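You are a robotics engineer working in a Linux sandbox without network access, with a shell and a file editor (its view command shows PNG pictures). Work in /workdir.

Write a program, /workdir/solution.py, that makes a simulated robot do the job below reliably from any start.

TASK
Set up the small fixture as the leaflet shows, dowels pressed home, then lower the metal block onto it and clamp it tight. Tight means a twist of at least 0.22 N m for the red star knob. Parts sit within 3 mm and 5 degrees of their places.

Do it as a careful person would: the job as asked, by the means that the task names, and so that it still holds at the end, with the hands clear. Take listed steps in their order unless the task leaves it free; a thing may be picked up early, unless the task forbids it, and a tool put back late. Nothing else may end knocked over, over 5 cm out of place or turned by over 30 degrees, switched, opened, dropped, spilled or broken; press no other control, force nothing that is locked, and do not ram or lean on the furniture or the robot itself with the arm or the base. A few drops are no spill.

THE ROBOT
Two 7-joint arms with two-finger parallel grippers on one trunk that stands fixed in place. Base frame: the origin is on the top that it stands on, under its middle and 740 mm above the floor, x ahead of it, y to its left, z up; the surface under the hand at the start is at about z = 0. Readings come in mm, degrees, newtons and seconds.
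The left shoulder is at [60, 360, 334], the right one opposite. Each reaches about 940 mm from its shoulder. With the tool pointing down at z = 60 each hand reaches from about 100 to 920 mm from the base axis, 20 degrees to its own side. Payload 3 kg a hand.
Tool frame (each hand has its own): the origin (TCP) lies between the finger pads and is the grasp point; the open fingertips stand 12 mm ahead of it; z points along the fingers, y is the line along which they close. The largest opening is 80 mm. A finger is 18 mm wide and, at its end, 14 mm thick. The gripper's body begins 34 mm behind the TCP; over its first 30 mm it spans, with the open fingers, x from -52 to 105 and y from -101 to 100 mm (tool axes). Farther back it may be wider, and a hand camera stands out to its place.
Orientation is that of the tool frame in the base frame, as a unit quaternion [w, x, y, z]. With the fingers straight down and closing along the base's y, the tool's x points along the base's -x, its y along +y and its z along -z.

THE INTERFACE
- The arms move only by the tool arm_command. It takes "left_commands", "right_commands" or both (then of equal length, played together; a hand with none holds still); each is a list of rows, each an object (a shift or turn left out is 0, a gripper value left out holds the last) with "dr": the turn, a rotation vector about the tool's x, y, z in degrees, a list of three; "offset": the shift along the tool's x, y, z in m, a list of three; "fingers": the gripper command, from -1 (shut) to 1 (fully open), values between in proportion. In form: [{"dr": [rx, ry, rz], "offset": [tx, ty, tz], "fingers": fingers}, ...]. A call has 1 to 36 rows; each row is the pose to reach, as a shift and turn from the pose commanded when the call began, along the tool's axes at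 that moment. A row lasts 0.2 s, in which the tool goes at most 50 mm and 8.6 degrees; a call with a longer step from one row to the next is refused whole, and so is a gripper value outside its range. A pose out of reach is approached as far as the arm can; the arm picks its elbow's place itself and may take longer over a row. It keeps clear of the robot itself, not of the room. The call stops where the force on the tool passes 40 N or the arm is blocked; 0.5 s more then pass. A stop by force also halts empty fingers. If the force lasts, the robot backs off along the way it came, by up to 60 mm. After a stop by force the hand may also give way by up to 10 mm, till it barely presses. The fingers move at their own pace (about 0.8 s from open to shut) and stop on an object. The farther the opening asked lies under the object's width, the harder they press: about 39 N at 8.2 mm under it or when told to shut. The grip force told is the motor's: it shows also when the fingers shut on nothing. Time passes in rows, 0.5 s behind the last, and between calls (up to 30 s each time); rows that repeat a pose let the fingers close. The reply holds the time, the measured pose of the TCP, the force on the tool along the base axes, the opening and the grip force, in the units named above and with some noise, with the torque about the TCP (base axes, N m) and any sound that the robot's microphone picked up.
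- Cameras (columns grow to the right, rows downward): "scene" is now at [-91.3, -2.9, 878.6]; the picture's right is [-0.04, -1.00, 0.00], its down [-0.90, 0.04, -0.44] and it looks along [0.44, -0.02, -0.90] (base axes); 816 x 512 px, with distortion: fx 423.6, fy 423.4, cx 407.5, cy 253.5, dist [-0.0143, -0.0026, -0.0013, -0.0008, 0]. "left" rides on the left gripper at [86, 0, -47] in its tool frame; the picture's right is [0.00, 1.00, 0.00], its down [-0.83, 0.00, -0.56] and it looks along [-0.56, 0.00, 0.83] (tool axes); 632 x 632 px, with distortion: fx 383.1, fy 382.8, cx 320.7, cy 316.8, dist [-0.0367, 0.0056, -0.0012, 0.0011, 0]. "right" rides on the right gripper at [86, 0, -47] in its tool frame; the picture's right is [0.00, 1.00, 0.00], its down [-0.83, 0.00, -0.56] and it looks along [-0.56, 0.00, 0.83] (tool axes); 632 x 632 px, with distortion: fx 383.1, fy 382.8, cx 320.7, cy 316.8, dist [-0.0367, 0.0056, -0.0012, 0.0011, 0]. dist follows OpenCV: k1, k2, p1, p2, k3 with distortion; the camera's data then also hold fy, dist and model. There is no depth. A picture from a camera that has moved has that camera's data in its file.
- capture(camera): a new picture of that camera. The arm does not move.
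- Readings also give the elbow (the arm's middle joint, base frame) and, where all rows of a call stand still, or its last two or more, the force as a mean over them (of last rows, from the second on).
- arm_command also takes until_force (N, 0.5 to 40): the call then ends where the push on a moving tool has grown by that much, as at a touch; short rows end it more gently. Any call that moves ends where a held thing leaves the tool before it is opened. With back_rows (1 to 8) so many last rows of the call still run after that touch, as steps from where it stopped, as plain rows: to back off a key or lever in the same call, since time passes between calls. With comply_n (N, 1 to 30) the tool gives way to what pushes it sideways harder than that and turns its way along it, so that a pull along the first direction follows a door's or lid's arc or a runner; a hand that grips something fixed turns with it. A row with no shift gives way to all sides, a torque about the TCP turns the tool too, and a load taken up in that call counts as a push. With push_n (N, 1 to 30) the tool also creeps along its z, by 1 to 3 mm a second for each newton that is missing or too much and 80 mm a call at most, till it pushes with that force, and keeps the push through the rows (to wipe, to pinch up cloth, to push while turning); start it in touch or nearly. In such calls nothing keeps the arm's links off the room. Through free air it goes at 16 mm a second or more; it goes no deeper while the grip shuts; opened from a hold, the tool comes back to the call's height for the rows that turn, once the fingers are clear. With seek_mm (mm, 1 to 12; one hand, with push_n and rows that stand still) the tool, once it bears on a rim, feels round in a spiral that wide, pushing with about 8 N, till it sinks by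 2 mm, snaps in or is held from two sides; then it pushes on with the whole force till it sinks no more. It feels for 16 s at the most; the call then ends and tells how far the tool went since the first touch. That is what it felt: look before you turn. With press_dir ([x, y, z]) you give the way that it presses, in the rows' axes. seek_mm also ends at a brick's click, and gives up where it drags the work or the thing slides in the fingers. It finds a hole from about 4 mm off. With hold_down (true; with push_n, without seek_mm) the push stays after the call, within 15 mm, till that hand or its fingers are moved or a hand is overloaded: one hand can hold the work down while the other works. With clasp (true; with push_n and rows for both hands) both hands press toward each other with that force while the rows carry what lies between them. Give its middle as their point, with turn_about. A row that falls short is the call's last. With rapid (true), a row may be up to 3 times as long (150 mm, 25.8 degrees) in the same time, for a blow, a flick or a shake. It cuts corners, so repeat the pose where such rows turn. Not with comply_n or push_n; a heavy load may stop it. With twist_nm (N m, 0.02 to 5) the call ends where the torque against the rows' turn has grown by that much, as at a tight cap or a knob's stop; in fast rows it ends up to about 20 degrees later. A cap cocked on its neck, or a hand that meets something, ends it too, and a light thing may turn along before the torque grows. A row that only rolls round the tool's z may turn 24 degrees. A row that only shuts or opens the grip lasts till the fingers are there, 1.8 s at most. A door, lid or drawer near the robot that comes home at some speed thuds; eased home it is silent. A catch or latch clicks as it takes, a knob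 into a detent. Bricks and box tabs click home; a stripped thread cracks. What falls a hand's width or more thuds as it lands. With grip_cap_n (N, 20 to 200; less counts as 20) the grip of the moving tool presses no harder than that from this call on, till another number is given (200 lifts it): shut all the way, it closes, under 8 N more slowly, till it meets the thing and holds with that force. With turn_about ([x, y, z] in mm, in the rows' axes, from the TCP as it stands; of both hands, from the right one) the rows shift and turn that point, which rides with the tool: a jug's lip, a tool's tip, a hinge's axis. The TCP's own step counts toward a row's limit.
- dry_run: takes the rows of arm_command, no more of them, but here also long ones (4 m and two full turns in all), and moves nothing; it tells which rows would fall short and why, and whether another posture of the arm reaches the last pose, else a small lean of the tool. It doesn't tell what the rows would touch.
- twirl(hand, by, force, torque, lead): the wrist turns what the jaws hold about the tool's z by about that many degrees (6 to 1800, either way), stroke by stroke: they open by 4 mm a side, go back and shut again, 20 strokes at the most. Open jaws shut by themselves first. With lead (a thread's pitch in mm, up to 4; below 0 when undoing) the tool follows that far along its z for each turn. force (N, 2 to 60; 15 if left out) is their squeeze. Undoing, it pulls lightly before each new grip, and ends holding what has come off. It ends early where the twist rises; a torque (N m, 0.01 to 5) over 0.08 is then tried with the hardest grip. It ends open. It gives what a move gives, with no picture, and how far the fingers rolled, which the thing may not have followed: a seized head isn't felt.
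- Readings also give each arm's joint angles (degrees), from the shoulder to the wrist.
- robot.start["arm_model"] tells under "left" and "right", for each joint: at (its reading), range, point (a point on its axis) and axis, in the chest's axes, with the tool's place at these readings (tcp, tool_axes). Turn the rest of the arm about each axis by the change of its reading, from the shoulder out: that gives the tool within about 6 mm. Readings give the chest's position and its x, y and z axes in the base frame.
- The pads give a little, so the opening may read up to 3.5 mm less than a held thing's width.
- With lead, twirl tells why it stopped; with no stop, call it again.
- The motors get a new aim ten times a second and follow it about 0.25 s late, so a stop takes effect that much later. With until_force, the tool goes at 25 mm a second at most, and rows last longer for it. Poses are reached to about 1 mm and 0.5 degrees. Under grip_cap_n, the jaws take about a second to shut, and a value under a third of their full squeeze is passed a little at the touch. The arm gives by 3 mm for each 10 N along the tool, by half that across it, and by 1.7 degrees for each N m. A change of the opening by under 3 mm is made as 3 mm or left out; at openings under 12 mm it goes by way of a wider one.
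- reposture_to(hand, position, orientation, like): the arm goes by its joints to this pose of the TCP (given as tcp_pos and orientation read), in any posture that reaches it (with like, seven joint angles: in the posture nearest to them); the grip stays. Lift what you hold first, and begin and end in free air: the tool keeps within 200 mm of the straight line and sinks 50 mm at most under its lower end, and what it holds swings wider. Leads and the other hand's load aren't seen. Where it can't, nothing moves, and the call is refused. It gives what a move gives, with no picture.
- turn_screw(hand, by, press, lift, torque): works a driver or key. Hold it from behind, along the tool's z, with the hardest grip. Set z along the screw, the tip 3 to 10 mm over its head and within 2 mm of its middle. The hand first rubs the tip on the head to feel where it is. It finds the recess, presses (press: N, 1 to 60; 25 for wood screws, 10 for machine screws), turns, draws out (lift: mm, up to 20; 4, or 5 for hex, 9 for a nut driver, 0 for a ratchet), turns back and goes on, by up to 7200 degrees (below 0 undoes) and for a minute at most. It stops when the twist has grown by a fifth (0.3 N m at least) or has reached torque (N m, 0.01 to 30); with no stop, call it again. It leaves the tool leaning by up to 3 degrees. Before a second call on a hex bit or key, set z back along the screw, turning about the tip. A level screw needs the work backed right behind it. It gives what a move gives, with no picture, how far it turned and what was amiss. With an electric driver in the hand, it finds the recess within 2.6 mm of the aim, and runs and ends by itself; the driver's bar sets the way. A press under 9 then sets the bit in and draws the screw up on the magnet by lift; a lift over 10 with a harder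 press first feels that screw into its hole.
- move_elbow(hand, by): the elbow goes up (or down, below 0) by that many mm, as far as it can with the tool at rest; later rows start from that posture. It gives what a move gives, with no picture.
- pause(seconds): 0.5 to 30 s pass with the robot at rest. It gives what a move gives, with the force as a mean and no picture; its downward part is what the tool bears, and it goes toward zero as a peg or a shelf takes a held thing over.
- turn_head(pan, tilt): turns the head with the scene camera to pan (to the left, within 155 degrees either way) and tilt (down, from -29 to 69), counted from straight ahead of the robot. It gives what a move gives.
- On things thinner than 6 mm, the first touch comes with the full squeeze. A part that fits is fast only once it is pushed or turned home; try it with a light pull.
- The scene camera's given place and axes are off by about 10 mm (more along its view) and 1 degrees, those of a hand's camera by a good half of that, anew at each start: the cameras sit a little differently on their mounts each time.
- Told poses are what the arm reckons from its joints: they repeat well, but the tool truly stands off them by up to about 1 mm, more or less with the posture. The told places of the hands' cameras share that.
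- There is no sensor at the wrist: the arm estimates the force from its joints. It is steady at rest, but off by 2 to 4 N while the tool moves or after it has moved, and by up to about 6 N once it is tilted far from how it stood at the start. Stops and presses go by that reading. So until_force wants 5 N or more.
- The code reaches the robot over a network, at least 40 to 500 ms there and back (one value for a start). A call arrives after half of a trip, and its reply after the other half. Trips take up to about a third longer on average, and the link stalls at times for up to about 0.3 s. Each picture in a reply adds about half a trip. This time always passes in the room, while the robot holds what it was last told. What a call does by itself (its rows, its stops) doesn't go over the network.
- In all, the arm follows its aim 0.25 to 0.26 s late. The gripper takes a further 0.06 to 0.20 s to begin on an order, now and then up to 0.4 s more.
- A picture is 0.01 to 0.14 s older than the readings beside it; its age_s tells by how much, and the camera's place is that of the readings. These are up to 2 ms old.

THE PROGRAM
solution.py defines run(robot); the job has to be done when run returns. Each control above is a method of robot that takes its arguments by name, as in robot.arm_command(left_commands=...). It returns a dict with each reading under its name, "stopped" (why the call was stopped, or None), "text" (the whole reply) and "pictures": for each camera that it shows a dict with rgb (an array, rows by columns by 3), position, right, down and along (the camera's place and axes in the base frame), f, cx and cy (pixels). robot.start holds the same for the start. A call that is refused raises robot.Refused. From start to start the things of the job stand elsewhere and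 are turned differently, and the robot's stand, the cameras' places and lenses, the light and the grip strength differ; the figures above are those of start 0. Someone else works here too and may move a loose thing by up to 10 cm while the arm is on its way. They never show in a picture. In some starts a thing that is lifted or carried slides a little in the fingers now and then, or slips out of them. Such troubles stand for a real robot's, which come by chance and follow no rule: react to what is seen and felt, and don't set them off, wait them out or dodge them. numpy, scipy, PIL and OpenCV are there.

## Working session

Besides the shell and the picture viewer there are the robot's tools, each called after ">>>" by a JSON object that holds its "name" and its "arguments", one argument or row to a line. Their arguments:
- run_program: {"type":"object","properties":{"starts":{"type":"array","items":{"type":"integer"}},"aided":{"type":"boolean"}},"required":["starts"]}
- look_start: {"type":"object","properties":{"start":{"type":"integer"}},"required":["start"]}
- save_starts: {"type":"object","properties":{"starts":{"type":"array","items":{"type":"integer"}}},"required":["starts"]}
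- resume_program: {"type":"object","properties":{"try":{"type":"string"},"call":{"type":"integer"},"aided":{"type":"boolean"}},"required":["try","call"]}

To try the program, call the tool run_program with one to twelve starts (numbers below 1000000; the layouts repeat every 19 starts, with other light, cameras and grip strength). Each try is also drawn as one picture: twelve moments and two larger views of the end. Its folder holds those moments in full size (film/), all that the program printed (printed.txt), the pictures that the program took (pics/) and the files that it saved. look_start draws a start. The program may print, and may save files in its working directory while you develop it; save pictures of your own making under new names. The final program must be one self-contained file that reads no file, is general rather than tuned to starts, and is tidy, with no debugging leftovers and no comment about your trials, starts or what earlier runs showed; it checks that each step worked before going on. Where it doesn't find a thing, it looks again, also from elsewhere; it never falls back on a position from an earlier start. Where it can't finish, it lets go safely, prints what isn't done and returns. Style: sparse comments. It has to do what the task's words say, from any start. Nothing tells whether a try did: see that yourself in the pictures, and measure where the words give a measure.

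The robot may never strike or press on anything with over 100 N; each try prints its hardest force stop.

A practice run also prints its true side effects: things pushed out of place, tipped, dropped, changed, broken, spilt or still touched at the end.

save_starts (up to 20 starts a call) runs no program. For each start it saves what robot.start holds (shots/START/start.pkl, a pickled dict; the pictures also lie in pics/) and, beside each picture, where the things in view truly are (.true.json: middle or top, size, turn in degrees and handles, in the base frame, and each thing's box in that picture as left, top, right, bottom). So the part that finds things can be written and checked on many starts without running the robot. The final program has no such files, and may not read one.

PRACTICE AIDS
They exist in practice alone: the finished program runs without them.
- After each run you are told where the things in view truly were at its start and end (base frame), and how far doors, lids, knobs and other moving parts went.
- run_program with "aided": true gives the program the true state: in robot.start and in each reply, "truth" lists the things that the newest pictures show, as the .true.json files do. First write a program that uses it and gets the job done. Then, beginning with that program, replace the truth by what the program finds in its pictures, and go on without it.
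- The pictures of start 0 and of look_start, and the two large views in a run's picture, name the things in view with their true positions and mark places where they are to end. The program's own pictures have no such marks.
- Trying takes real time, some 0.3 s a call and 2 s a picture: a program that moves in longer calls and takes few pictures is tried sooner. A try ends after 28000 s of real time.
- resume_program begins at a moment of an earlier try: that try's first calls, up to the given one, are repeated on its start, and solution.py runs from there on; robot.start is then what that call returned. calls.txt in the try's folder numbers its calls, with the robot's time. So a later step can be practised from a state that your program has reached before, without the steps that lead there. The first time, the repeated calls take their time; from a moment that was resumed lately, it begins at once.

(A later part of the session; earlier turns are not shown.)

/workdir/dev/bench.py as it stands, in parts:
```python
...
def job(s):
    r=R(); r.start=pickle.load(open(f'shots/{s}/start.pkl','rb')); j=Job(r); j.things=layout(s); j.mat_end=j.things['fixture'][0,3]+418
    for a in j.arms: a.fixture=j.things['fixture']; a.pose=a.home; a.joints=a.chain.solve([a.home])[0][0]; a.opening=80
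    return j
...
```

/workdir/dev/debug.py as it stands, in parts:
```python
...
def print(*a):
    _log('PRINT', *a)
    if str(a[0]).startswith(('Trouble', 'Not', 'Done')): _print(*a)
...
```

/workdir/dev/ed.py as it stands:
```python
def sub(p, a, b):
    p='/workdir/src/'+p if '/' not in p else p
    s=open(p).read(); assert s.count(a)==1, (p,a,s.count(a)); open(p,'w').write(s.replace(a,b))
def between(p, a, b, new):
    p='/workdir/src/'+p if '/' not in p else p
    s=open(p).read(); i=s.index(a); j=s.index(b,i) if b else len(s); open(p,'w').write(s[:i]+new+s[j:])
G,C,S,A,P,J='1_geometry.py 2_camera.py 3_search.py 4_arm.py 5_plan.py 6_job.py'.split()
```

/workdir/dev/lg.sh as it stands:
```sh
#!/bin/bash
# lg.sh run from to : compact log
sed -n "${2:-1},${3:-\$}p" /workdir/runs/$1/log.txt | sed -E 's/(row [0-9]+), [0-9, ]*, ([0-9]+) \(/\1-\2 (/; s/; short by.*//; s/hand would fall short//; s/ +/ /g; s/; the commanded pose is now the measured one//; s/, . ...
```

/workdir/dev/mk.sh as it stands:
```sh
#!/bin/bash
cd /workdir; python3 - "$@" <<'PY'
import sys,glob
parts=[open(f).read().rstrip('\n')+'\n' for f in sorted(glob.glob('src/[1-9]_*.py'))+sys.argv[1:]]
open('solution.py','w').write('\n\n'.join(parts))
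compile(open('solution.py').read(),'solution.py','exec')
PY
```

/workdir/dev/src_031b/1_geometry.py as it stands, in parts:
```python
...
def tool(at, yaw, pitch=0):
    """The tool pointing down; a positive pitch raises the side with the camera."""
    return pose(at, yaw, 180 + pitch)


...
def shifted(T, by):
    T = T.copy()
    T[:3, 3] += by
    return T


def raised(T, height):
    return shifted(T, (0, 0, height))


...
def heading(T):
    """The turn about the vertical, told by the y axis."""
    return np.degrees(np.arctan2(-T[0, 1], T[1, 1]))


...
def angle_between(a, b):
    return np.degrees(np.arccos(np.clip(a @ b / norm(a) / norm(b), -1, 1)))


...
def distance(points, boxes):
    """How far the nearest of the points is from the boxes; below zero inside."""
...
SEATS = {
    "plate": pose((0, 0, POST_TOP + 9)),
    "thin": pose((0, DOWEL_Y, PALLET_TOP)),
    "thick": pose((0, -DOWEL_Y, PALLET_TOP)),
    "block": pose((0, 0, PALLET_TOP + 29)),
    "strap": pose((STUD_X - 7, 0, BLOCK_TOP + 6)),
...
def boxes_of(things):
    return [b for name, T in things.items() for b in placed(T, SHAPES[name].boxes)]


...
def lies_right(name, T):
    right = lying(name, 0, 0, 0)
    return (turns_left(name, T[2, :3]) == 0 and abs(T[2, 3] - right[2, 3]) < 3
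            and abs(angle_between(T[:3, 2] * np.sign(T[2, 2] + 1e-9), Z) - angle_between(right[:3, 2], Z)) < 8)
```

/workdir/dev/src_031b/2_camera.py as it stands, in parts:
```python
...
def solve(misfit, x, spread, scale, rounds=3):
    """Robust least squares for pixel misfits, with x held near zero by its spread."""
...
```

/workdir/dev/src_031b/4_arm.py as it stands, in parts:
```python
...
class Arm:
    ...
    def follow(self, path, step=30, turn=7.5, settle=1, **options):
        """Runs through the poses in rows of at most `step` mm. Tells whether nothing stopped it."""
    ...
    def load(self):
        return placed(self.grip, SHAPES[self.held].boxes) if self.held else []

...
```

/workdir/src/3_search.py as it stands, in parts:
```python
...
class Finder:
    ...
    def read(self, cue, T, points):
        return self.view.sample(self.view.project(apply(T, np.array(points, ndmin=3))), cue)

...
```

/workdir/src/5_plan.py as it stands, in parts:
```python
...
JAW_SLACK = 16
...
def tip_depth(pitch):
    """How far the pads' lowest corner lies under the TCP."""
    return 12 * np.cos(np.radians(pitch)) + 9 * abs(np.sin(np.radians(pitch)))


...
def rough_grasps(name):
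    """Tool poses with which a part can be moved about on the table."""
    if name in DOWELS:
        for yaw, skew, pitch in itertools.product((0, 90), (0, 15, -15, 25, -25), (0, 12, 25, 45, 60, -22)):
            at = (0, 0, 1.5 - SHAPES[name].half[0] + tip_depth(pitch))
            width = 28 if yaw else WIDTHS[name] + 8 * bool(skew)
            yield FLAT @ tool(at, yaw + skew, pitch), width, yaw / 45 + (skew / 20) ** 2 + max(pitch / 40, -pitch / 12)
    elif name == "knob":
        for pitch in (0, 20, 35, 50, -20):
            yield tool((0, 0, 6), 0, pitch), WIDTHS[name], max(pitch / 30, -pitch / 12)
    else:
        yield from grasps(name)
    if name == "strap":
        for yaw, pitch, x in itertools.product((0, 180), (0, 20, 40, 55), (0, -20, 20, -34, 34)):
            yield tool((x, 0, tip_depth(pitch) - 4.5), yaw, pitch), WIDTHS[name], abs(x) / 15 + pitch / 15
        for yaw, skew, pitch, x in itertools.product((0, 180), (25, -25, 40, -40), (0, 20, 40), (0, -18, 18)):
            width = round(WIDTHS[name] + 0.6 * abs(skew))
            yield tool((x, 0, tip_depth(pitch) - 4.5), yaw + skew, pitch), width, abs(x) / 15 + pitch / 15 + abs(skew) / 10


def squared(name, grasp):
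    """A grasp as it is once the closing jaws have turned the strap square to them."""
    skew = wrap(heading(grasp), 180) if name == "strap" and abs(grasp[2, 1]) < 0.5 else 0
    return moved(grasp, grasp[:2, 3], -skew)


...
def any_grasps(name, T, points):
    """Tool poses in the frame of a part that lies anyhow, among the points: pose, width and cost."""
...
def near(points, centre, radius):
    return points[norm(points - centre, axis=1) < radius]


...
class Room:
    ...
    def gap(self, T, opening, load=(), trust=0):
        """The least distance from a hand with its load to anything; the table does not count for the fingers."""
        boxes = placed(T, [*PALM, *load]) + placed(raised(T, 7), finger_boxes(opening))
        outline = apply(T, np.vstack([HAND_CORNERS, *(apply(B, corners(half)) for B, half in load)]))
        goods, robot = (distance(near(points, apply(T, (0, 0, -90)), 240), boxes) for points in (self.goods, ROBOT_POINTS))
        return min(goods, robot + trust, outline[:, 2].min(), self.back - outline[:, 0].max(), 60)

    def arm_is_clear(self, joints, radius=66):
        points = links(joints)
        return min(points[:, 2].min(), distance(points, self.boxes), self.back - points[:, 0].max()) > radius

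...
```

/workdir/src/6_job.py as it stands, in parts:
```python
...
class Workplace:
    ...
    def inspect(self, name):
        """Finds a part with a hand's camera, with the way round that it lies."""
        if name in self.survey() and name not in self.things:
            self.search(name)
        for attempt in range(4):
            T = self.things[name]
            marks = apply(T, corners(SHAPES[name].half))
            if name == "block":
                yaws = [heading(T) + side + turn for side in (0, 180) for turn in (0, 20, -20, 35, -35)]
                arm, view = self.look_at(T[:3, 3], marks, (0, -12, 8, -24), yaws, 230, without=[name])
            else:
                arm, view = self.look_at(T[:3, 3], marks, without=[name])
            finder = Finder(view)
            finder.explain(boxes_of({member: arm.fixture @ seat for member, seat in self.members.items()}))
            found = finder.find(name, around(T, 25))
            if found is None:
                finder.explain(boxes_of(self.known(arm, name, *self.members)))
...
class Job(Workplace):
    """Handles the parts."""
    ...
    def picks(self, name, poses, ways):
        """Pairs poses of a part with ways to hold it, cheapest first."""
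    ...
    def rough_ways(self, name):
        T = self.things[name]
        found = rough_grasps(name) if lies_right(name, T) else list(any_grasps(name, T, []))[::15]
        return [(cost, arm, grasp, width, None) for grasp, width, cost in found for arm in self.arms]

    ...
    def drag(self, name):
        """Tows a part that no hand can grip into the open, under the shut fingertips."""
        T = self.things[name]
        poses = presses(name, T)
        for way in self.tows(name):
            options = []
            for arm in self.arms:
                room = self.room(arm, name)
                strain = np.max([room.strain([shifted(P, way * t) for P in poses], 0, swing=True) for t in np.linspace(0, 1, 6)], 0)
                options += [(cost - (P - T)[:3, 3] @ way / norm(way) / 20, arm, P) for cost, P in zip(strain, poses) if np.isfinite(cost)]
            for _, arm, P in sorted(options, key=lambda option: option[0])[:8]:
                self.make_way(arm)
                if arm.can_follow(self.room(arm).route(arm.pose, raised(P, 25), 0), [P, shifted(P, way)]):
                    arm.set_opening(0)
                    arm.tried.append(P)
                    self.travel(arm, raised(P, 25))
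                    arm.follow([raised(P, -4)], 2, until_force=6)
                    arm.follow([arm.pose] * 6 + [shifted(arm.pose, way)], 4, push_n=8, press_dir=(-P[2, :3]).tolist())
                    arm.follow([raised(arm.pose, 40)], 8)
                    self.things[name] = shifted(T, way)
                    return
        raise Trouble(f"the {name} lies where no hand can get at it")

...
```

```bash
cd /workdir; grep -n "> drag" runs/03*/log.txt runs/027*/log.txt; n=$(grep -n "> drag" runs/034_start57/log.txt | head -1 | cut -d: -f1); W=260 dev/lg.sh 034_start57 $n $((n+45))
```

```text
runs/031_start38/log.txt:284:   > drag strap
runs/031_start41/log.txt:490:   > drag strap
runs/031_start41/log.txt:529:   > drag strap
runs/031_start41/log.txt:568:   > drag strap
runs/031_start41/log.txt:607:   > drag strap
runs/031_start41/log.txt:676:   > drag strap
runs/031_start41/log.txt:710:   > drag strap
runs/031_start41/log.txt:744:   > drag strap
runs/031_start41/log.txt:779:   > drag strap
runs/031_start41/log.txt:843:   > drag strap
runs/031_start41/log.txt:877:   > drag strap
runs/031_start41/log.txt:911:   > drag strap
runs/031_start41/log.txt:945:   > drag strap
runs/031_start41/log.txt:1009:   > drag strap
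runs/031_start41/log.txt:1043:   > drag strap
runs/031_start41/log.txt:1077:   > drag strap
runs/031_start41/log.txt:1111:   > drag strap
runs/031_start41/log.txt:1174:   > drag strap
runs/031_start41/log.txt:1208:   > drag strap
runs/031_start41/log.txt:1245:   > drag strap
runs/031_start41/log.txt:1283:   > drag strap
runs/031_start41/log.txt:1349:   > drag strap
runs/031_start41/log.txt:1384:   > drag strap
runs/031_start41/log.txt:1419:   > drag strap
runs/031_start41/log.txt:1454:   > drag strap
runs/031_start41/log.txt:1518:   > drag strap
runs/031_start41/log.txt:1556:   > drag strap
runs/031_start41/log.txt:1591:   > drag strap
runs/031_start41/log.txt:1628:   > drag strap
runs/031_start41/log.txt:1692:   > drag strap
runs/031_start41/log.txt:1727:   > drag strap
runs/031_start41/log.txt:1762:   > drag strap
runs/031_start41/log.txt:1798:   > drag strap
runs/031_start41/log.txt:1862:   > drag strap
runs/031_start41/log.txt:1903:   > drag strap
runs/031_start41/log.txt:1944:   > drag strap
runs/031_start41/log.txt:1985:   > drag strap
runs/031_start41/log.txt:2055:   > drag strap
runs/031_start41/log.txt:2102:   > drag strap
runs/031_start41/log.txt:2148:   > drag strap
runs/031_start41/log.txt:2194:   > drag strap
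runs/031_start48/log.txt:139:   > drag thin
runs/031_start48/log.txt:169:   > drag thin
runs/031_start52/log.txt:148:   > drag thin
runs/034_start57/log.txt:285:   > drag strap
runs/034_start57/log.txt:306:   > drag strap
runs/034_start63/log.txt:232:   > drag thick
runs/034_start63/log.txt:254:   > drag thick
runs/034_start63/log.txt:411:   > drag thick
runs/034_start63/log.txt:559:   > drag thick
runs/034_start63/log.txt:710:   > drag thick
runs/034_start63/log.txt:857:   > drag thick
runs/034_start63/log.txt:1017:   > drag thick
runs/034_start63/log.txt:1174:   > drag thick
runs/034_start63/log.txt:1325:   > drag thick
runs/034_start63/log.txt:1482:   > drag thick
runs/034_start63/log.txt:1633:   > drag thick
runs/034_start71/log.txt:100:   > drag thin
runs/034_start90/log.txt:100:   > drag thin
runs/027_start1/log.txt:396:   > drag knob
runs/027_start25/log.txt:265:   > drag thick
runs/027_start30/log.txt:777:   > drag knob
runs/027_start30/log.txt:807:   > drag knob
runs/027_start34/log.txt:389:   > drag thick
> drag strap
#241 t564 r [ 432. -618. 401.7] f [ 0.5 0.2 -2.1] o 0.0 q [-34 -19 0 128 0 71 -35] 
#243 t572 r [475.6 49.8 97.7] f [-1.3 -0.3 -2.7] o 0.0 q [ 11 37 34 109 -15 53 43] 
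#244 t574 r [473.1 49.9 50.1] f [-0.6 -0.8 -2.2] o 0.0 q [ 13 42 31 108 -17 49 43] 
#245 t578 r [472.5 50.3 22.4] f [-0.3 0.5 -3. ] o 0.0 q [ 15 45 29 107 -18 46 44] {'until_force': 6} 
#246 t581 r [473.4 63.3 14.5] f [-0.9 -1.1 -3.2] o 0.4 q [ 17 47 28 105 -18 47 44] {'push_n': 8} stopped in row 12 (right hand): the force on the tool passed its limit at 40 N (the readings are from after the stop)
#247 t584 r [473.4 62.3 54.5] f [-1. -2.4 -1.8] o 0.0 q [ 15 42 30 106 -16 50 44] 
> inspect strap
#249 t592 r [ 428.7 -592.2 400.3] f [-1.6 0. -1.7] o 0.0 q [-34 -22 1 131 0 71 -33] 
#250 t594 r [ 428.9 -617.1 399.8] f [-0.5 0.1 -2.4] o 0.0 q [-34 -19 0 129 0 70 -34] 
pic 036 scene #251 ([489.0, -62.0, 6.0], -170.0, 0)
= []
#254 t606 l [470.2 -81.7 158. ] f [0.4 1.5 0.4] o 79.6 q [ 26 34 32 102 -45 72 -38] 
#255 t608 l [472.5 -94.3 131.7] f [0.7 0.3 0. ] o 79.6 q [ 29 38 31 100 -49 71 -37] 
pic 037 left #256 ([489.0, -62.0, 6.0], -170.0, 0)
<[488.7 -62.7 6. ] y-79.7>
#258 t617 l [428.7 590.5 398.9] f [-0.3 -0.4 0.9] o 79.6 q [-26 -22 -5 131 -3 72 -34] 
#259 t619 l [428.5 618.4 400.4] f [2.2 0.1 0.8] o 79.6 q [-28 -20 -7 129 -2 70 -33] 
> carry_off strap generator
= False
> drag strap
#262 t682 l [428.5 618.4 400.4] f [2.4 0.1 0.7] o 0.0 q [-28 -20 -7 129 -2 70 -33] 
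#264 t691 l [489.4 -48.6 126. ] f [ 0.7 0.6 -0.1] o 0.0 q [ 14 28 30 118 -22 40 67] 
#265 t693 l [493.9 -91.4 48.2] f [1.5 2.1 0.6] o 0.0 q [ 23 42 24 108 -27 37 74] 
#266 t697 l [493.8 -92.3 24.3] f [2.5 1. 0.2] o 0.0 q [ 23 45 24 107 -29 35 75] {'until_force': 6} stopped in row 16 (left hand): TOUCH
#267 t705 l [ 454.4 -206.1 24.2] f [4.4 3.1 8.8] o 0.0 q [ 35 53 23 90 -27 43 81] {'push_n': 8} 
#268 t708 l [ 439.6 -242.2 24. ] f [1.7 4.1 8.1] o 0.0 q [ 40 56 23 83 -27 46 82] {'push_n': 8} 
#269 t710 l [ 439.4 -242.1 61. ] f [ 2.6 1.4 -0.6] o 0.0 q [ 39 52 24 85 -25 48 82] 
> inspect strap
#271 t719 l [476.4 462.2 347.9] f [ 0.3 0.6 -0.9] o 0.0 q [-13 -21 -1 139 0 62 -11] 
#272 t722 l [429.3 618.7 399.8] f [ 1.4 -0.9 0.5] o 0.0 q [-19 -20 -14 129 -5 70 -31] 
#273 t723 repost l [429.3 617.8 400.1] f [ 2.5 -0.7 -0.5] o 0.0 q [-34 -19 0 129 0 70 -35] 
pic 038 scene #274 ([438.0, -208.0, 6.0], -171.0, 0)
= []
#276 t728 r [ 428.7 -617.4 399.7] f [-1.3 -0.5 -3.1] o 79.6 q [-34 -19 -1 129 0 70 -34] 
#278 t734 r [ 470.8 -213.3 132.4] f [-0.2 -0.1 -3. ] o 79.6 q [-11 18 28 128 1 64 17] 
pic 039 right #279 ([438.0, -208.0, 6.0], -171.0, 0)
<[ 438. -209.1 6. ] y-80.8>
> pick right strap <[ 438. -209.1 6. ] y-80.8>
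#282 t739 r [ 470.8 -213.3 132.4] f [-0.2 0. -2.8] o 39.6 q [-11 18 28 128 1 64 17] 
#284 t745 r [ 437.9 -209. 66.4] f [-1.4 0.6 -1.2] o 39.6 q [ -6 16 29 146 -51 36 -31] 
pic 040 right #285 ([438.0, -208.0, 6.0], -171.0, 0)
fit strap [-0.1 0.8 -0.1] [ 0. -0. -0.] q 0.74 at [ 438. -208.4 5.9]
#286 t748 r [ 437.7 -208.1 36.5] f [-1.1 0. -3.7] o 39.6 q [ -4 22 26 144 -57 35 -25] {'until_force': 10} 
```

```bash
cd /workdir; for r in 034_start71 034_start90 031_start52 031_start48 031_start38 027_start25 034_start63; do echo == $r; for n in $(grep -n "> drag" runs/$r/log.txt | head -2 | cut -d: -f1); do W=230 dev/lg.sh $r $((n-8)) $((n+16)) | grep -E "until_force|push_n|^pic|^<"; done; done
```

```text
== 034_start71
pic 017 right #91 ([437.0, 64.0, 6.0], 162.0, 90)
<[436.7 62.4 6. ] y169.3>
#101 t267 r [429. 65.3 26. ] f [ 1.9 -0.8 1.9] o 0.0 q [ 20 42 28 111 -18 46 38] {'until_force': 6} stopped in row 16 (right hand): TOUCH
#102 t274 r [357.3 128.7 25.9] f [ 1.9 -0.6 -0.4] o 0.1 q [ 28 43 29 111 -17 44 46] {'push_n': 8} stopped in row 33 (right hand): the force on the tool passed its limit at 40 N (the readings are from after the stop)
pic 018 scene #107 ([366.0, 125.0, 6.0], 73.0, 90)
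pic 019 left #111 ([366.0, 125.0, 6.0], 73.0, 90)
<[366.6 124.8 6. ] y165.1>
== 034_start90
pic 017 right #91 ([437.0, 64.0, 6.0], 162.0, 90)
<[436.4 65.5 6. ] y163.0>
#101 t247 r [444.6 63.3 26.8] f [-0.7 -1.3 -0.6] o 0.0 q [ 26 40 28 119 -86 48 -42] {'until_force': 6} stopped in row 16 (right hand): TOUCH
#102 t251 r [456.6 101.6 15.2] f [-0.7 -1.6 -1.8] o 0.0 q [ 29 45 28 110 -84 50 -45] {'push_n': 8} 
pic 018 scene #107 ([442.0, 84.0, 6.0], -111.0, 90)
pic 019 right #113 ([442.0, 84.0, 6.0], -111.0, 90)
== 031_start52
pic 024 right #137 ([437.0, 64.0, 6.0], 162.0, 90)
<[436.6 65.1 6. ] y162.4>
#147 t410 r [444.4 63.1 27.1] f [-0.1 0.4 -1.2] o 0.0 q [ 25 40 28 119 -87 48 -42] {'until_force': 6} stopped in row 15 (right hand): TOUCH
#148 t414 r [456.7 100.9 16.9] f [-0.4 0.6 -3.1] o 0.0 q [ 28 45 28 111 -85 51 -44] {'push_n': 8} 
pic 025 scene #153 ([442.0, 81.0, 6.0], -111.0, 90)
pic 026 right #159 ([442.0, 81.0, 6.0], -111.0, 90)
== 031_start48
pic 025 scene #134 ([316.0, 397.0, 6.0], -93.0, 90)
pic 026 left #138 ([316.0, 397.0, 6.0], -93.0, 90)
pic 029 scene #154 ([316.0, 397.0, 6.0], -93.0, 90)
pic 030 left #158 ([316.0, 397.0, 6.0], -93.0, 90)
== 031_start38
pic 035 right #235 ([477.0, 23.0, 6.0], -171.0, 0)
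<[476.3 21.7 6.1] y-80.3>
#243 t490 l [472.2 50.7 26.4] f [-1.1 -1.1 2.5] o 0.0 q [ 10 34 23 124 -5 35 45] {'until_force': 6} stopped in row 14 (left hand): TOUCH
#244 t498 l [452.7 168.1 26.3] f [-2.4 -4.2 7.7] o 0.0 q [ 0 26 22 139 -4 30 34] {'push_n': 8} 
#245 t499 l [450.3 177.9 26.1] f [-0.8 -4.6 10.3] o 0.0 q [ -1 26 22 140 -4 29 33] {'push_n': 8} 
pic 036 scene #249 ([465.0, 131.0, 6.0], -169.0, 0)
pic 037 left #254 ([465.0, 131.0, 6.0], -169.0, 0)
<[464.4 131.7 6. ] y-79.6>
== 027_start25
pic 034 left #239 ([210.0, -104.0, 8.0], 30.0, 90)
<[ 210.5 -102.6 8. ] y30.4>
#249 t561 l [ 215.7 -101.3 28.1] f [ 1. -0.2 -0.5] o 0.0 q [ 39 30 26 136 -38 21 -81] {'until_force': 6} stopped in row 16 (left hand): TOUCH
#250 t566 l [155.7 -68. 21.6] f [ 3.8 -0.7 5.3] o 0.0 q [ 46 27 23 144 -44 14 -70] {'push_n': 8} 
pic 035 scene #255 ([178.0, -100.0, 8.0], 120.0, 90)
pic 036 left #261 ([178.0, -100.0, 8.0], 120.0, 90)
== 034_start63
pic 028 right #201 ([210.0, -104.0, 8.0], 30.0, 90)
<[ 210.1 -103.3 8. ] y30.4>
#213 t507 l [ 203.9 -107.6 27.6] f [-0.1 0.6 0.8] o 0.0 q [ 37 32 30 135 -43 23 -16] {'until_force': 6} stopped in row 16 (left hand): TOUCH
#214 t512 l [183.7 -73.9 26.1] f [1.1 1.1 5.3] o 0.0 q [ 38 28 29 141 -46 18 -12] {'push_n': 8} 
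pic 029 scene #219 ([199.0, -86.0, 8.0], 121.0, 90)
pic 030 left #225 ([199.0, -86.0, 8.0], 121.0, 90)
pic 030 left #225 ([199.0, -86.0, 8.0], 121.0, 90)
<[199. -85.8 8. ] y31.2>
#242 t754 l [191.3 -91.4 28.4] f [ 0.8 -0.1 0.2] o 0.0 q [ 33 36 40 130 -51 45 -6] {'until_force': 6} stopped in row 16 (left hand): TOUCH
#243 t758 l [151.2 -92.8 27.9] f [ 2.2 -1.2 5.4] o 0.0 q [ 36 35 41 131 -50 45 -1] {'push_n': 8} 
pic 031 scene #248 ([161.0, -88.0, 8.0], 119.0, 90)
pic 032 left #254 ([161.0, -88.0, 8.0], 119.0, 90)
```

```bash
cd /workdir; cat > dev/t42.py <<'E'
import sys; sys.argv=['x','src']+sys.argv[1:]
src=open('dev/bench.py').read().split("if __name__")[0]; exec(src)
np.set_printoptions(precision=1)
s,name=int(sys.argv[2]),'strap'
j=job(s)
for n in ('plate','thin','thick','block'):
    j.things.pop(n,None); j.members[n]=SEATS[n]
T0=j.things[name]; out=[]
room=j.room(j.arms[0],name)
for yaw,skew,pitch,x in itertools.product((0,180),(30,35,40,45,50,55,60,-40,-50,-55,-60),(-8,0,5,10,15,20,25),(0,-9,9,-18,18,-27,27,-36,36)):
    width=round(24+0.6*abs(skew))
    G=tool((x,0,tip_depth(pitch)-4.5),yaw+skew,pitch); P=T0@G
    g=room.gap(P,width+JAW_SLACK)
    if g>2:
        gaps=[room.gap(raised(P,l),width+JAW_SLACK) for l in (0,30,60)]
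        info=['jam %.1f'%distance(room.goods[:,:]*(1,1,0)+(0,0,6) if 0 else room.goods[room.goods[:,2]<14]*(1,1,0)+(0,0,6),boxes_of({name:P@inv(squared(name,G))}))]
        for arm in j.arms:
            q,play,joints=arm.chain.solve([P,raised(P,60)])
            info+=[arm.side[0],play.round(),room.arm_is_clear(joints[0]),room.arm_is_clear(joints[0],57)]
        out.append((min(gaps),yaw,skew,pitch,x,np.array(gaps),*info))
for o in sorted(out,key=lambda o:-o[0])[:50]: print(*o[1:])
E
time python3 dev/t42.py 0; W=230 dev/lg.sh 031_start41 480 530
```

```text
0 60 15 0 [14.3 19.  24.6] jam -3.5 l [39. 44.] True True r [30. 35.] True True
0 60 15 -9 [13.4 21.6 21.6] jam 1.0 l [39. 44.] True True r [30. 36.] True True
0 55 10 9 [12.9 17.4 20.7] jam -6.0 l [34. 39.] True True r [25. 31.] True True
0 60 15 -18 [12.  19.3 19.3] jam 0.4 l [38. 43.] True True r [31. 36.] True True
0 60 10 0 [11.9 21.  23.8] jam -3.5 l [33. 38.] True True r [27. 32.] True True
0 60 10 9 [11.5 12.2 15.7] jam -6.0 l [33. 38.] True True r [26. 32.] True True
0 55 15 0 [10.5 21.8 21.8] jam -3.8 l [40. 45.] True True r [28. 34.] True True
0 55 15 -9 [10.4 17.9 17.9] jam 1.9 l [40. 45.] True True r [29. 34.] True True
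0 55 15 9 [ 9.4 14.7 20.9] jam -6.0 l [41. 46.] True True r [28. 33.] True True
0 60 20 -36 [ 9.3 13.7 13.7] jam -6.0 l [44. 49.] True True r [35. 40.] True True
0 60 15 -27 [ 9.  14.8 14.8] jam -6.0 l [37. 43.] True True r [31. 36.] True True
0 60 15 9 [ 8.9 10.1 15.9] jam -6.0 l [40. 45.] True True r [30. 35.] True True
0 60 20 -27 [ 8.7 17.4 17.5] jam -6.0 l [44. 49.] True True r [35. 40.] True True
0 50 10 9 [ 8.6 22.1 22.1] jam -6.0 l [35. 39.] True True r [24. 29.] True True
0 55 5 18 [ 8.5 11.4 12.5] jam -6.0 l [28. 33.] False True r [22. 28.] False True
0 60 20 -18 [ 8.1 18.8 18.9] jam 0.4 l [45. 50.] True True r [34. 40.] True True
0 55 15 -18 [ 8.  13.7 13.8] jam -0.1 l [39. 44.] True True r [29. 34.] True True
0 50 5 27 [7.8 8.  9.5] jam -6.0 l [29. 34.] False True r [21. 27.] False True
0 55 10 18 [ 7.8  8.5 12.8] jam -6.0 l [35. 40.] True True r [25. 30.] True True
0 55 10 0 [ 7.8 20.8 20.8] jam -3.8 l [33. 38.] True True r [25. 31.] True True
0 50 10 18 [ 7.5 13.6 17.5] jam -6.0 l [35. 40.] True True r [23. 29.] True True
0 60 10 -9 [ 7.5 20.5 20.5] jam 1.0 l [32. 37.] True True r [27. 32.] True True
0 50 15 -9 [ 7.  13.8 13.9] jam 2.9 l [40. 45.] True True r [27. 32.] True True
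0 60 20 -9 [ 7.  20.9 21. ] jam 1.0 l [46. 51.] True True r [34. 39.] True True
0 60 5 9 [ 6.9 14.5 15.4] jam -6.0 l [26. 32.] False True r [23. 29.] False True
0 50 15 0 [ 6.7 17.7 17.7] jam -2.4 l [41. 46.] True True r [26. 32.] True True
0 55 20 -36 [5.8 6.9 7. ] jam -6.0 l [45. 50.] True True r [33. 38.] True True
0 60 20 0 [ 5.6 17.1 23.9] jam -3.5 l [46. 51.] True True r [34. 39.] True True
0 55 15 18 [ 5.6  6.  12.2] jam -6.0 l [42. 47.] True True r [28. 33.] True True
0 60 5 18 [5.5 5.6 6.8] jam -6.0 l [27. 32.] False True r [23. 29.] False True
0 50 15 9 [ 5.4 19.4 23.1] jam -6.0 l [42. 47.] True True r [26. 32.] True True
0 50 5 18 [ 5.3 16.9 18.3] jam -6.0 l [28. 33.] False True r [22. 27.] False True
180 -60 5 9 [5.2 8.3 9.9] jam 7.1 l [19. 25.] False True r [30. 34.] False True
0 60 15 -36 [ 5.1 10.3 10.4] jam -6.0 l [37. 42.] True True r [31. 37.] True True
180 -60 5 18 [ 4.8 17.  18.7] jam 0.2 l [20. 26.] False True r [29. 34.] False True
0 55 20 -27 [ 4.8 12.  12. ] jam -4.0 l [45. 50.] True True r [32. 38.] True True
0 45 0 36 [4.7 8.4 8.7] jam -6.0 l [22. 27.] False True r [20. 24.] False True
0 50 15 18 [ 4.3 10.7 17.2] jam -6.0 l [43. 47.] True True r [26. 31.] True True
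0 60 20 9 [ 4.3  8.9 16.1] jam -6.0 l [47. 52.] True True r [34. 39.] True True
0 55 0 27 [4.1 5.3 5.5] jam -6.0 l [21. 27.] False False r [21. 26.] False False
0 45 5 27 [ 4.  13.5 15. ] jam -6.0 l [29. 34.] False True r [20. 26.] False True
0 55 15 -27 [4.  8.6 8.7] jam -4.0 l [38. 43.] True True r [29. 35.] True True
0 50 10 27 [ 3.8  5.1 10.3] jam -6.0 l [36. 41.] True True r [23. 29.] True True
0 50 15 -18 [3.8 8.  8.2] jam 2.9 l [40. 45.] True True r [27. 32.] True True
0 45 10 9 [ 3.5 17.  18. ] jam -5.9 l [35. 40.] True True r [22. 28.] True True
0 50 10 0 [ 3.4 16.3 16.3] jam -2.4 l [34. 39.] True True r [24. 30.] True True
0 55 20 -18 [ 3.4 15.8 15.9] jam -0.1 l [46. 51.] True True r [32. 37.] True True
0 55 5 9 [ 3.3 18.8 21.4] jam -6.0 l [27. 32.] False True r [23. 28.] False True
0 45 10 18 [ 3.2 16.3 22.3] jam -6.0 l [36. 41.] True True r [22. 28.] True True
0 45 15 -9 [3.2 8.5 8.7] jam 3.2 l [41. 46.] True True r [25. 30.] True True
#426 t836 r [ 288.7 -310.7 118.8] f [-1.5 0.6 0.1] o 80.0 q [-33 -1 31 159 22 65 11] 
pic 063 right #427 ([231.0, -277.0, 6.0], 8.0, 0)
<[ 230.2 -277.2 6. ] y97.9>
#429 t842 r [ 426.6 -620. 399.5] f [-0.5 0.1 1.2] o 80.0 q [-44 -20 8 130 3 70 -38] 
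> carry_off strap generator
dry_run: right : row 17-20 (row 17: joint 4 at its end (1 is at the shoulder)
2  dry_run: right : row 18-20 (row 18: joint 4 at its end (1 is at the shoulder)
dry_run: left : row 33-36 (row 33: the arm would meet the other arm
= False
> drag strap
#436 t893 r [ 426.5 -620. 399.4] f [-0.6 0. 1.3] o 0.0 q [-44 -20 8 130 3 70 -38] 
#438 t900 r [ 233.5 -306. 52.6] f [-1.7 1.7 0.3] o 0.0 q [-41 14 28 166 34 52 8] 
#439 t903 r [ 234.1 -306.5 26.2] f [-1.1 1. 0.6] o 0.0 q [-40 22 26 164 32 47 7] {'until_force': 6} stopped in row 16 (right hand): TOUCH
#440 t911 r [ 306.5 -400. 15.9] f [-3.9 4.4 7.6] o 0.0 q [-40 28 15 147 18 58 10] {'push_n': 8} 
#441 t919 r [ 388. -503.1 16.7] f [-4.3 3.6 6.7] o 0.0 q [-41 37 9 124 12 73 11] {'push_n': 8} 
#442 t920 r [ 388.6 -504.6 54.8] f [-2.7 0.6 -0.5] o 0.0 q [-42 32 9 125 12 77 12] 
> inspect strap
#444 t924 r [ 427.3 -617.3 400.8] f [-1.4 -0.7 0.4] o 0.0 q [-40 -20 4 130 1 70 -36] 
pic 064 scene #445 ([231.0, -277.0, 6.0], 8.0, 0)
= ['knob']
#447 t928 r [ 427.2 -617.4 400.7] f [-1.4 -0.7 0.4] o 80.0 q [-40 -20 4 130 1 70 -36] 
#449 t933 r [ 289.5 -312.5 119. ] f [-0.3 0.8 0.8] o 80.0 q [-26 -1 24 159 22 65 11] 
pic 065 right #450 ([231.0, -277.0, 6.0], 8.0, 0)
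<[ 230.3 -277.3 6. ] y98.1>
#452 t939 r [ 428.8 -618.6 399.1] f [-0.7 0.1 1.6] o 80.0 q [-38 -19 3 129 1 70 -36] 
2  dry_run: left : row 33-36 (row 33: the arm would meet the other arm
dry_run: left : row 34-36 (row 34: the arm would meet the other arm
> carry_off strap generator
2  dry_run: right : row 17-20 (row 17: joint 4 at its end (1 is at the shoulder)
dry_run: right : row 17-20 (row 17: the arm would meet the robot's body
dry_run: right : row 18-20 (row 18: joint 4 at its end (1 is at the shoulder)
2  dry_run: right : row 17-20 (row 17: joint 4 at its end (1 is at the shoulder)
dry_run: right : row 19-21 (row 19: joint 4 at its end (1 is at the shoulder)
2  dry_run: right : row 17-20 (row 17: joint 4 at its end (1 is at the shoulder)
dry_run: right : row 18-20 (row 18: joint 4 at its end (1 is at the shoulder)
dry_run: left : row 33-36 (row 33: the arm would meet the other arm
3  dry_run: left : row 34-36 (row 34: the arm would meet the other arm
3  dry_run: left : row 33-36 (row 33: the arm would meet the other arm
= False
> drag strap
#475 t998 r [ 428.8 -618.6 399. ] f [-0.7 0.2 1.7] o 0.0 q [-38 -19 3 129 1 70 -36] 
real	0m17.834s
user	0m17.467s
sys	0m0.091s
```

```bash
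cd /workdir; cp -r src dev/src_035; PYTHONPATH=dev python3 - <<'E'
from ed import *
sub(P,'''itertools.product((0, 180), (25, -25, 40, -40), (0, 20, 40), (0, -18, 18)):''','''itertools.product((0, 180), (25, -25, 40, -40, 50, -50), (0, 15, 20, 40), (0, -9, 9, -18, 18)):''')
sub(J,'''        T = self.things[name]
        found = rough_grasps(name) if lies_right(name, T) else list(any_grasps(name, T, []))[::15]
        return [(cost, arm, grasp, width, None) for grasp, width, cost in found for arm in self.arms]
''','''        """The ways to hold a part just to move it. Those that would swing it against something cost more."""
        T, ways = self.things[name], []
        points = near(self.room(self.arms[0], name).goods, T[:3, 3], 90)
        for grasp, width, cost in rough_grasps(name) if lies_right(name, T) else list(any_grasps(name, T, []))[::15]:
            jams = distance(points, boxes_of({name: T @ grasp @ inv(squared(name, grasp))})) < 0
            ways += [(cost + 4 * jams, arm, grasp, width, None) for arm in self.arms]
        return ways
''')
sub(J,'''                    arm.follow([raised(P, -4)], 2, until_force=6)
                    arm.follow([arm.pose] * 6 + [shifted(arm.pose, way)], 4, push_n=8, press_dir=(-P[2, :3]).tolist())
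                    arm.follow([raised(arm.pose, 40)], 8)
                    self.things[name] = shifted(T, way)
                    return
''','''                    if not arm.follow([raised(P, -4)], 2, until_force=6):
                        pressed = raised(arm.pose, -2)
                        arm.follow([pressed] * 3 + [shifted(pressed, way)], 5, until_force=20)
                        self.things[name] = shifted(T, way)
                    arm.follow([raised(arm.pose, 40)], 8)
                    return
''')
E
cat >> dev/debug.py <<'E'

class _Quit(BaseException): pass
_persist = Job.persist
def _persist2(self, step, remedy, tries):
    return _persist(self, step, remedy, min(tries, 5))
Job.persist = _persist2
E
dev/mk.sh dev/debug.py; ls runs/031_start38/state* runs/034_start71/state* runs/034_start63/state* runs/034_start58/state*; time python3 dev/bench.py src 0 3; echo /workdir/runs/031_start38/$(ls runs/031_start38 | grep state_strap | head -1) > dev/resume.txt; cat dev/resume.txt
```

```text
runs/031_start38/state_block_190.st
runs/031_start38/state_knob_279.st
runs/031_start38/state_plate_47.st
runs/031_start38/state_strap_225.st
runs/031_start38/state_thick_136.st
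runs/031_start38/state_thin_80.st
runs/034_start58/state_plate_110.st
runs/034_start58/state_plate_160.st
runs/034_start58/state_plate_202.st
runs/034_start58/state_plate_252.st
runs/034_start58/state_plate_294.st
runs/034_start58/state_plate_344.st
runs/034_start58/state_plate_386.st
runs/034_start58/state_plate_436.st
runs/034_start58/state_plate_47.st
runs/034_start58/state_plate_74.st
runs/034_start63/state_plate_47.st
runs/034_start63/state_thick_1070.st
runs/034_start63/state_thick_1219.st
runs/034_start63/state_thick_1371.st
runs/034_start63/state_thick_1520.st
runs/034_start63/state_thick_189.st
runs/034_start63/state_thick_279.st
runs/034_start63/state_thick_469.st
runs/034_start63/state_thick_616.st
runs/034_start63/state_thick_760.st
runs/034_start63/state_thick_916.st
runs/034_start63/state_thin_125.st
runs/034_start71/state_block_244.st
runs/034_start71/state_knob_308.st
runs/034_start71/state_plate_47.st
runs/034_start71/state_strap_276.st
runs/034_start71/state_thick_184.st
runs/034_start71/state_thin_81.st
0 plate:r15 thin:l7 thick:l7 block:r11 strap:shiftl373>l5 knob:r14(q6 -5) 45s
3 plate:r8 thin:shiftl81>r4 thick:shiftr94>l7 block:r8 strap:l19 23s
/workdir/runs/031_start38/state_strap_225.st
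real	1m8.434s
user	1m7.004s
sys	0m0.094s
```

>>> {"name": "resume_program", "arguments": {
  "try": "031_start38",
  "call": 225,
  "aided": true
}}

```text
start 38: the program ran to its end; ended at 988 s after 200 calls; force stops 0; side effects: none; picture: runs/036_start38/film.png
truly, at the start (base frame, mm): pallet plate middle [293.0, 360.0, 9.0], turned 145.0 degrees; metal block middle [273.0, -206.0, 29.0], turned -56.0 degrees; clamp strap middle [477.0, 23.0, 6.0], turned -171.0 degrees; thin dowel middle [211.0, 139.0, 6.0], turned 12.0 degrees; thick dowel middle [354.0, 168.0, 8.0], turned -37.0 degrees; red star knob middle [366.0, -381.0, 12.0], turned 69.0 degrees; leaflet middle [621.0, -70.0, 133.0], turned -88.0 degrees; dowel holder middle [415.0, 220.0, 8.0], turned -90.0 degrees
truly, at the end (base frame, mm): pallet plate middle [325.0, 0.0, 59.0], turned -90.0 degrees; metal block middle [324.0, 0.0, 97.0], turned -90.0 degrees; clamp strap middle [380.0, 1.0, 132.0], turned -90.0 degrees; red star knob middle [387.0, 0.0, 150.0], turned 123.0 degrees
Done: the block is clamped.
```

```bash
cd /workdir; W=200 dev/lg.sh 036_start38 1 70
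```

```text
#2 t416 r [ 433.3 -571.9 389.1] f [ 0.1 -1.2 1.8] o 66.1 q [-17 -22 -11 132 -6 72 -32] 
#3 t417 r [ 428.8 -617.9 399.7] f [-0.2 -1.1 1.1] o 66.1 q [-19 -20 -14 129 -5 70 -31] 
#4 t418 repost r [ 428.7 -618. 399.7] f [-0.2 -1.4 0.8] o 66.1 q [-33 -19 -2 129 -1 70 -35] 
pic 001 scene #5
= []
> mount strap
> bring strap
> inspect strap
pic 002 scene #6 ([477.0, 23.0, 6.0], -171.0, 0)
= []
#8 t423 r [ 428.6 -618. 399.7] f [-0.1 -1.4 0.8] o 79.9 q [-33 -19 -2 129 -1 70 -35] 
#10 t431 r [481.2 22.8 136. ] f [ 1.5 -0.4 -0.1] o 79.9 q [ 9 31 36 110 -17 60 23] 
pic 003 right #11 ([477.0, 23.0, 6.0], -171.0, 0)
<[476.2 21.9 6. ] y-80.4>
#13 t439 r [ 426.9 -618.1 399.6] f [ 1.2 -0.8 0.1] o 79.9 q [-34 -20 -1 129 0 70 -35] 
> carry_off strap generator
= False
> drag strap
#16 t493 l [428.1 617.7 399.4] f [-1.4 -1.8 -0.5] o 0.0 q [-27 -19 -7 129 -3 71 -33] 
#18 t501 l [474.1 52. 50.7] f [-0.7 -0.2 1. ] o 0.0 q [ 9 31 25 125 -4 38 45] 
#19 t502 l [471.2 50.4 51.4] f [ 0.6 -0.5 0.6] o 0.0 q [ 9 30 25 126 -4 38 45] 
#20 t506 l [471.2 50.7 26.4] f [-0.2 0.5 2.7] o 0.0 q [ 10 34 23 125 -5 35 45] {'until_force': 6} stopped in row 14 (left hand): TOUCH
#21 t512 l [449.3 179. 26.2] f [-1.4 -1.8 8. ] o 0.0 q [ -2 25 22 140 -4 29 33] {'until_force': 20} 
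#22 t514 l [449.3 178.8 64.3] f [ 0.3 -1.9 2.3] o 0.0 q [ -4 19 25 142 0 34 31] 
> inspect strap
#24 t521 l [430. 618.4 400.9] f [-0.2 -0.5 2.5] o 0.0 q [-30 -19 -4 129 -2 71 -34] 
pic 004 scene #25 ([459.0, 142.0, 6.0], -170.0, 0)
= []
#27 t525 l [430. 618.3 400.9] f [-0.2 -0.4 2.6] o 79.9 q [-30 -19 -4 129 -2 71 -34] 
#29 t531 l [456. 185.8 131.2] f [0.2 0.3 3.7] o 79.9 q [ -8 4 28 150 62 30 54] 
pic 005 left #30 ([459.0, 142.0, 6.0], -170.0, 0)
<[458.9 142.1 6. ] y-80.6>
#32 t539 l [427.8 618.1 400.7] f [-0.6 -0.8 -1.2] o 79.9 q [-29 -20 -5 129 -2 70 -34] 
> pick right strap <[458.9 142.1 6. ] y-80.6>
#35 t542 r [ 426.9 -618. 399.5] f [ 1.2 -1. 0.1] o 40.0 q [-34 -20 -1 129 0 70 -35] 
#37 t550 r [453.9 58.9 145.2] f [ 0.2 -0.3 1.9] o 40.0 q [ 12 24 35 121 -21 41 -26] 
#38 t552 r [457.4 152.5 64. ] f [ 0.8 -0.3 -0.1] o 40.0 q [ 25 44 29 102 -31 42 -28] 
pic 006 right #39 ([459.0, 142.0, 6.0], -170.0, 0)
fit strap [-0.7 -0.6 0.1] [0. 0. 1.3] q 0.73 at [458.2 141.5 6.1]
#40 t554 r [456. 151.1 35.4] f [1.5 0.4 0.6] o 40.0 q [ 26 47 28 102 -33 39 -28] {'until_force': 10} 
#41 t556 r [456. 151.1 18.6] f [ 1.9 0.3 -0.6] o 40.0 q [ 27 49 27 101 -34 38 -28] {'until_force': 10} 
#42 t557 r [457.1 151. 13.8] f [1.7 0.2 0.1] o 40.0 q [ 27 50 27 100 -34 38 -28] {'until_force': 10} 
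pic 007 right #43 ([459.0, 142.0, 6.0], -170.0, 0)
fit strap [-0.2 0.1 0.4] [ 0. 0. -0.] q 0.76 at [458. 141.6 6.5]
#44 t558 r [457. 151.1 13.8] f [1.4 0.1 0.4] o 23.8 q [ 27 50 27 100 -34 38 -28] 
#45 t560 r [456.5 151.2 38.7] f [ 1.7 -0.6 -2. ] o 23.8 q [ 26 47 28 102 -32 40 -29] 
grip [ 9.7 -0. 7.7] [ -0. 0. -100.]
= (right, <[ 55. 0. 132.] y-0.0>)
> lower right <[ 55. 0. 132.] y-0.0>
#47 t566 r [369.2 -0.1 197.8] f [ 1. -0.7 -1.9] o 23.8 q [ -22 -1 72 141 1 40 -132] 
> watch right
pic 008 right #48 ([379.0, 0.0, 190.0], -90.0, 0)
PRINT watch 0.82
fit fixture+plate+thin+thick+block [0.1 0.8 0.3] [ 0.1 -0.3 0. ] q 0.83 at [323.9 -0.4 0.4]
= <[323.9 -0.4 0.4] y0.9>
grip [ 8.3 -0. 7.2] [ 0.1 0.4 -100. ]
#49 t568 r [369.4 0.4 184.5] f [ 0.5 -0.2 -1.9] o 23.8 q [ -22 4 70 142 -6 37 -127] {'until_force': 12} 
#50 t569 r [370.3 0. 178.2] f [ 0.1 -1. -1.9] o 23.8 q [ -20 6 69 142 -10 36 -124] {'until_force': 12} 
#51 t570 r [370.3 0.6 175.2] f [ 0.4 -0.7 -1.8] o 23.8 q [ -20 7 68 142 -11 36 -122] {'until_force': 12} 
#52 t576 r [370.4 0.5 139.9] f [ 0.6 -3.2 3.4] o 23.8 q [ -11 15 58 141 -24 33 -113] {'until_force': 10} 
PRINT short 0.0
= <[ 55. 0. 132.] y-0.0>
> let_go right
#53 t578 r [370.4 0.5 140.1] f [ 1.3 -1.8 0.1] o 33.7 q [ -11 15 58 141 -24 33 -113] 
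#54 t580 r [370.2 0.7 182.5] f [ 1.2 -0.8 0.8] o 33.7 q [ -21 5 70 141 -8 37 -124] 
> confirm right strap <[ 55. 0. 132.] y-0.0>
pic 009 right #55 ([380.0, 1.0, 132.0], -90.0, 0)
```

```bash
cd /workdir; cat > dev/t43.py <<'E'
import sys; sys.argv=['x','src']+sys.argv[1:]
src=open('dev/bench.py').read().split("if __name__")[0]; exec(src)
np.set_printoptions(precision=1)
j=job(0); name='strap'
d=pickle.load(open(sys.argv[2],'rb'))
j.things=d['things']; j.members=d['members']
for a in j.arms: a.fixture=j.things['fixture']
for n,T in j.things.items(): print(n,T[:3,3],round(heading(T),1))
T0=j.things[name]; out=[]
room=j.room(j.arms[0],name); print(room.back)
for G,width,cost in rough_grasps(name):
    P=T0@G
    g=room.gap(P,width+JAW_SLACK)
    if g>0:
        gaps=[room.gap(raised(P,l),width+JAW_SLACK) for l in (0,30,60)]
        info=[]
        for arm in j.arms:
            q,play,joints=arm.chain.solve([P,raised(P,60)])
            info+=[arm.side[0],play.round(),room.arm_is_clear(joints[0]),room.arm_is_clear(joints[0],57)]
        out.append((min(gaps),round(heading(G)),round(angle_between(G[:3,2],-Z)),G[0,3],np.array(gaps),*info))
for o in sorted(out,key=lambda o:-o[0])[:10]: print(*o[1:])
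print([(round(p[0],1),p[2].side,round(heading(p[3])),p[3][0,3]) for p in j.picks(name,[T0],j.rough_ways(name))])
E
python3 dev/t43.py runs/036_start38/003_*.pkl
```

```text
fixture [323.8  -1.1   0.1] 0.9
leaflet [525.9 -76.9   0.1] 3.1
holder [416.1 220.3   7.9] -0.5
strap [477.3  22.6   6. ] -80.4
knob [ 368.8 -383.2   11.5] 0.0
715.0
[]
```

```bash
cd /workdir; python3 - <<'E'
s=open('dev/t42.py').read()
s=s.replace("T0=j.things[name]; out=[]","d=pickle.load(open(sys.argv[3],'rb')); j.things=d['things']; j.members=d['members']\nfor a in j.arms: a.fixture=j.things['fixture']\nT0=j.things[name]; out=[]").replace("if g>2","if g>-1")
open('dev/t42.py','w').write(s)
E
python3 dev/t42.py 0 runs/036_start38/003_*.pkl | head -20; for f in runs/034_start57/state_strap* runs/02*_start0/state_strap*; do python3 -c "
import pickle,sys
print(sys.argv[1],pickle.load(open(sys.argv[1],'rb'))['things']['leaflet'][:2,3])" $f; done
```

```text
0 60 5 0 [ 3.8 18.5 22.6] jam -5.5 l [26. 31.] False True r [24. 30.] False True
0 60 5 9 [ 3.7 14.  15. ] jam -6.0 l [26. 32.] False True r [24. 29.] False True
0 60 0 18 [3.5 7.6 7.5] jam -6.0 l [20. 26.] False False r [21. 27.] False False
0 60 5 18 [2.9 5.3 6.1] jam -6.0 l [27. 32.] False True r [23. 29.] False True
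0 60 10 -18 [ 2.8 17.3 17.7] jam -6.0 l [31. 36.] True True r [28. 33.] True True
0 60 10 0 [ 2.6 15.9 23.3] jam -5.5 l [32. 38.] True True r [27. 32.] True True
0 60 10 -9 [ 2.4 16.5 22.2] jam -6.0 l [32. 37.] True True r [27. 33.] True True
0 60 10 9 [ 1.3 11.7 15.1] jam -6.0 l [33. 38.] True True r [27. 32.] True True
0 -60 10 -36 [1.2 1.8 5.3] jam -6.0 l [22. 25.] False False r [ 8. 15.] False False
0 60 10 -27 [ 1.  13.2 13.2] jam -6.0 l [30. 36.] True True r [28. 33.] True True
0 55 0 27 [1.  5.1 5.1] jam -6.0 l [21. 27.] False True r [21. 26.] False True
0 55 0 18 [ 0.6 12.9 13.9] jam -6.0 l [20. 26.] False False r [21. 27.] False False
0 55 5 18 [ 0.5 10.6 12. ] jam -6.0 l [28. 33.] False True r [22. 28.] False True
0 60 15 -36 [ 0.3 12.  12. ] jam -6.0 l [37. 42.] True True r [32. 37.] True True
0 60 15 -27 [ 0.3 13.7 16.5] jam -6.0 l [37. 43.] True True r [31. 37.] True True
0 60 10 -36 [0.2 8.7 8.7] jam -6.0 l [30. 35.] True True r [29. 34.] True True
0 55 5 9 [ 0.  11.4 20.8] jam -6.0 l [27. 32.] False True r [23. 28.] False True
0 60 10 18 [-0.1  2.8  8. ] jam -6.0 l [34. 39.] True True r [26. 32.] True True
0 55 5 0 [-0.2 12.4 19.4] jam -5.8 l [26. 31.] False True r [23. 29.] False True
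0 55 10 -27 [-0.3  7.   7. ] jam -6.0 l [31. 36.] True True r [27. 32.] True True
runs/034_start57/state_strap_226.st [523.22134537 -76.56728215]Traceback (most recent call last):
  File "<string>", line 3, in <module>
    print(sys.argv[1],pickle.load(open(sys.argv[1],'rb'))['things']['leaflet'][:2,3])
                                  ~~~~^^^^^^^^^^^^^^^^^^
FileNotFoundError: [Errno 2] No such file or directory: 'runs/02*_start0/state_strap*'
```

```bash
cd /workdir; PYTHONPATH=dev python3 - <<'E'
from ed import *
sub(P,'''itertools.product((0, 180), (25, -25, 40, -40, 50, -50), (0, 15, 20, 40), (0, -9, 9, -18, 18)):''','''itertools.product((0, 180), (25, -25, 40, -40), (0, 20, 40), (0, -18, 18)):''')
E
dev/mk.sh dev/debug.py; echo /workdir/runs/034_start63/state_thick_469.st > dev/resume.txt
```

```text
(no output)
```

>>> {"name": "resume_program", "arguments": {
  "try": "034_start63",
  "call": 469,
  "aided": true
}}

```text
start 63: the program ran to its end; ended at 2026 s after 344 calls; force stops 0; side effects: none; picture: runs/037_start63/film.png
truly, at the start (base frame, mm): pallet plate middle [76.0, 140.0, 9.0], turned -46.0 degrees; metal block middle [205.0, -197.0, 29.0], turned -11.0 degrees; clamp strap middle [343.0, -392.0, 6.0], turned -141.0 degrees; thin dowel middle [298.0, 193.0, 6.0], turned -25.0 degrees; thick dowel middle [210.0, -104.0, 8.0], turned 30.0 degrees; red star knob middle [375.0, -202.0, 12.0], turned -110.0 degrees; leaflet middle [549.0, -33.0, 133.0], turned -97.0 degrees; dowel holder middle [365.0, 220.0, 8.0], turned -90.0 degrees
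truly, at the end (base frame, mm): pallet plate middle [275.0, 0.0, 59.0], turned -90.0 degrees; metal block middle [275.0, 0.0, 97.0], turned -90.0 degrees; clamp strap middle [330.0, 0.0, 132.0], turned -90.0 degrees; red star knob middle [337.0, 0.0, 150.0], turned 45.0 degrees
Done: the block is clamped.
```

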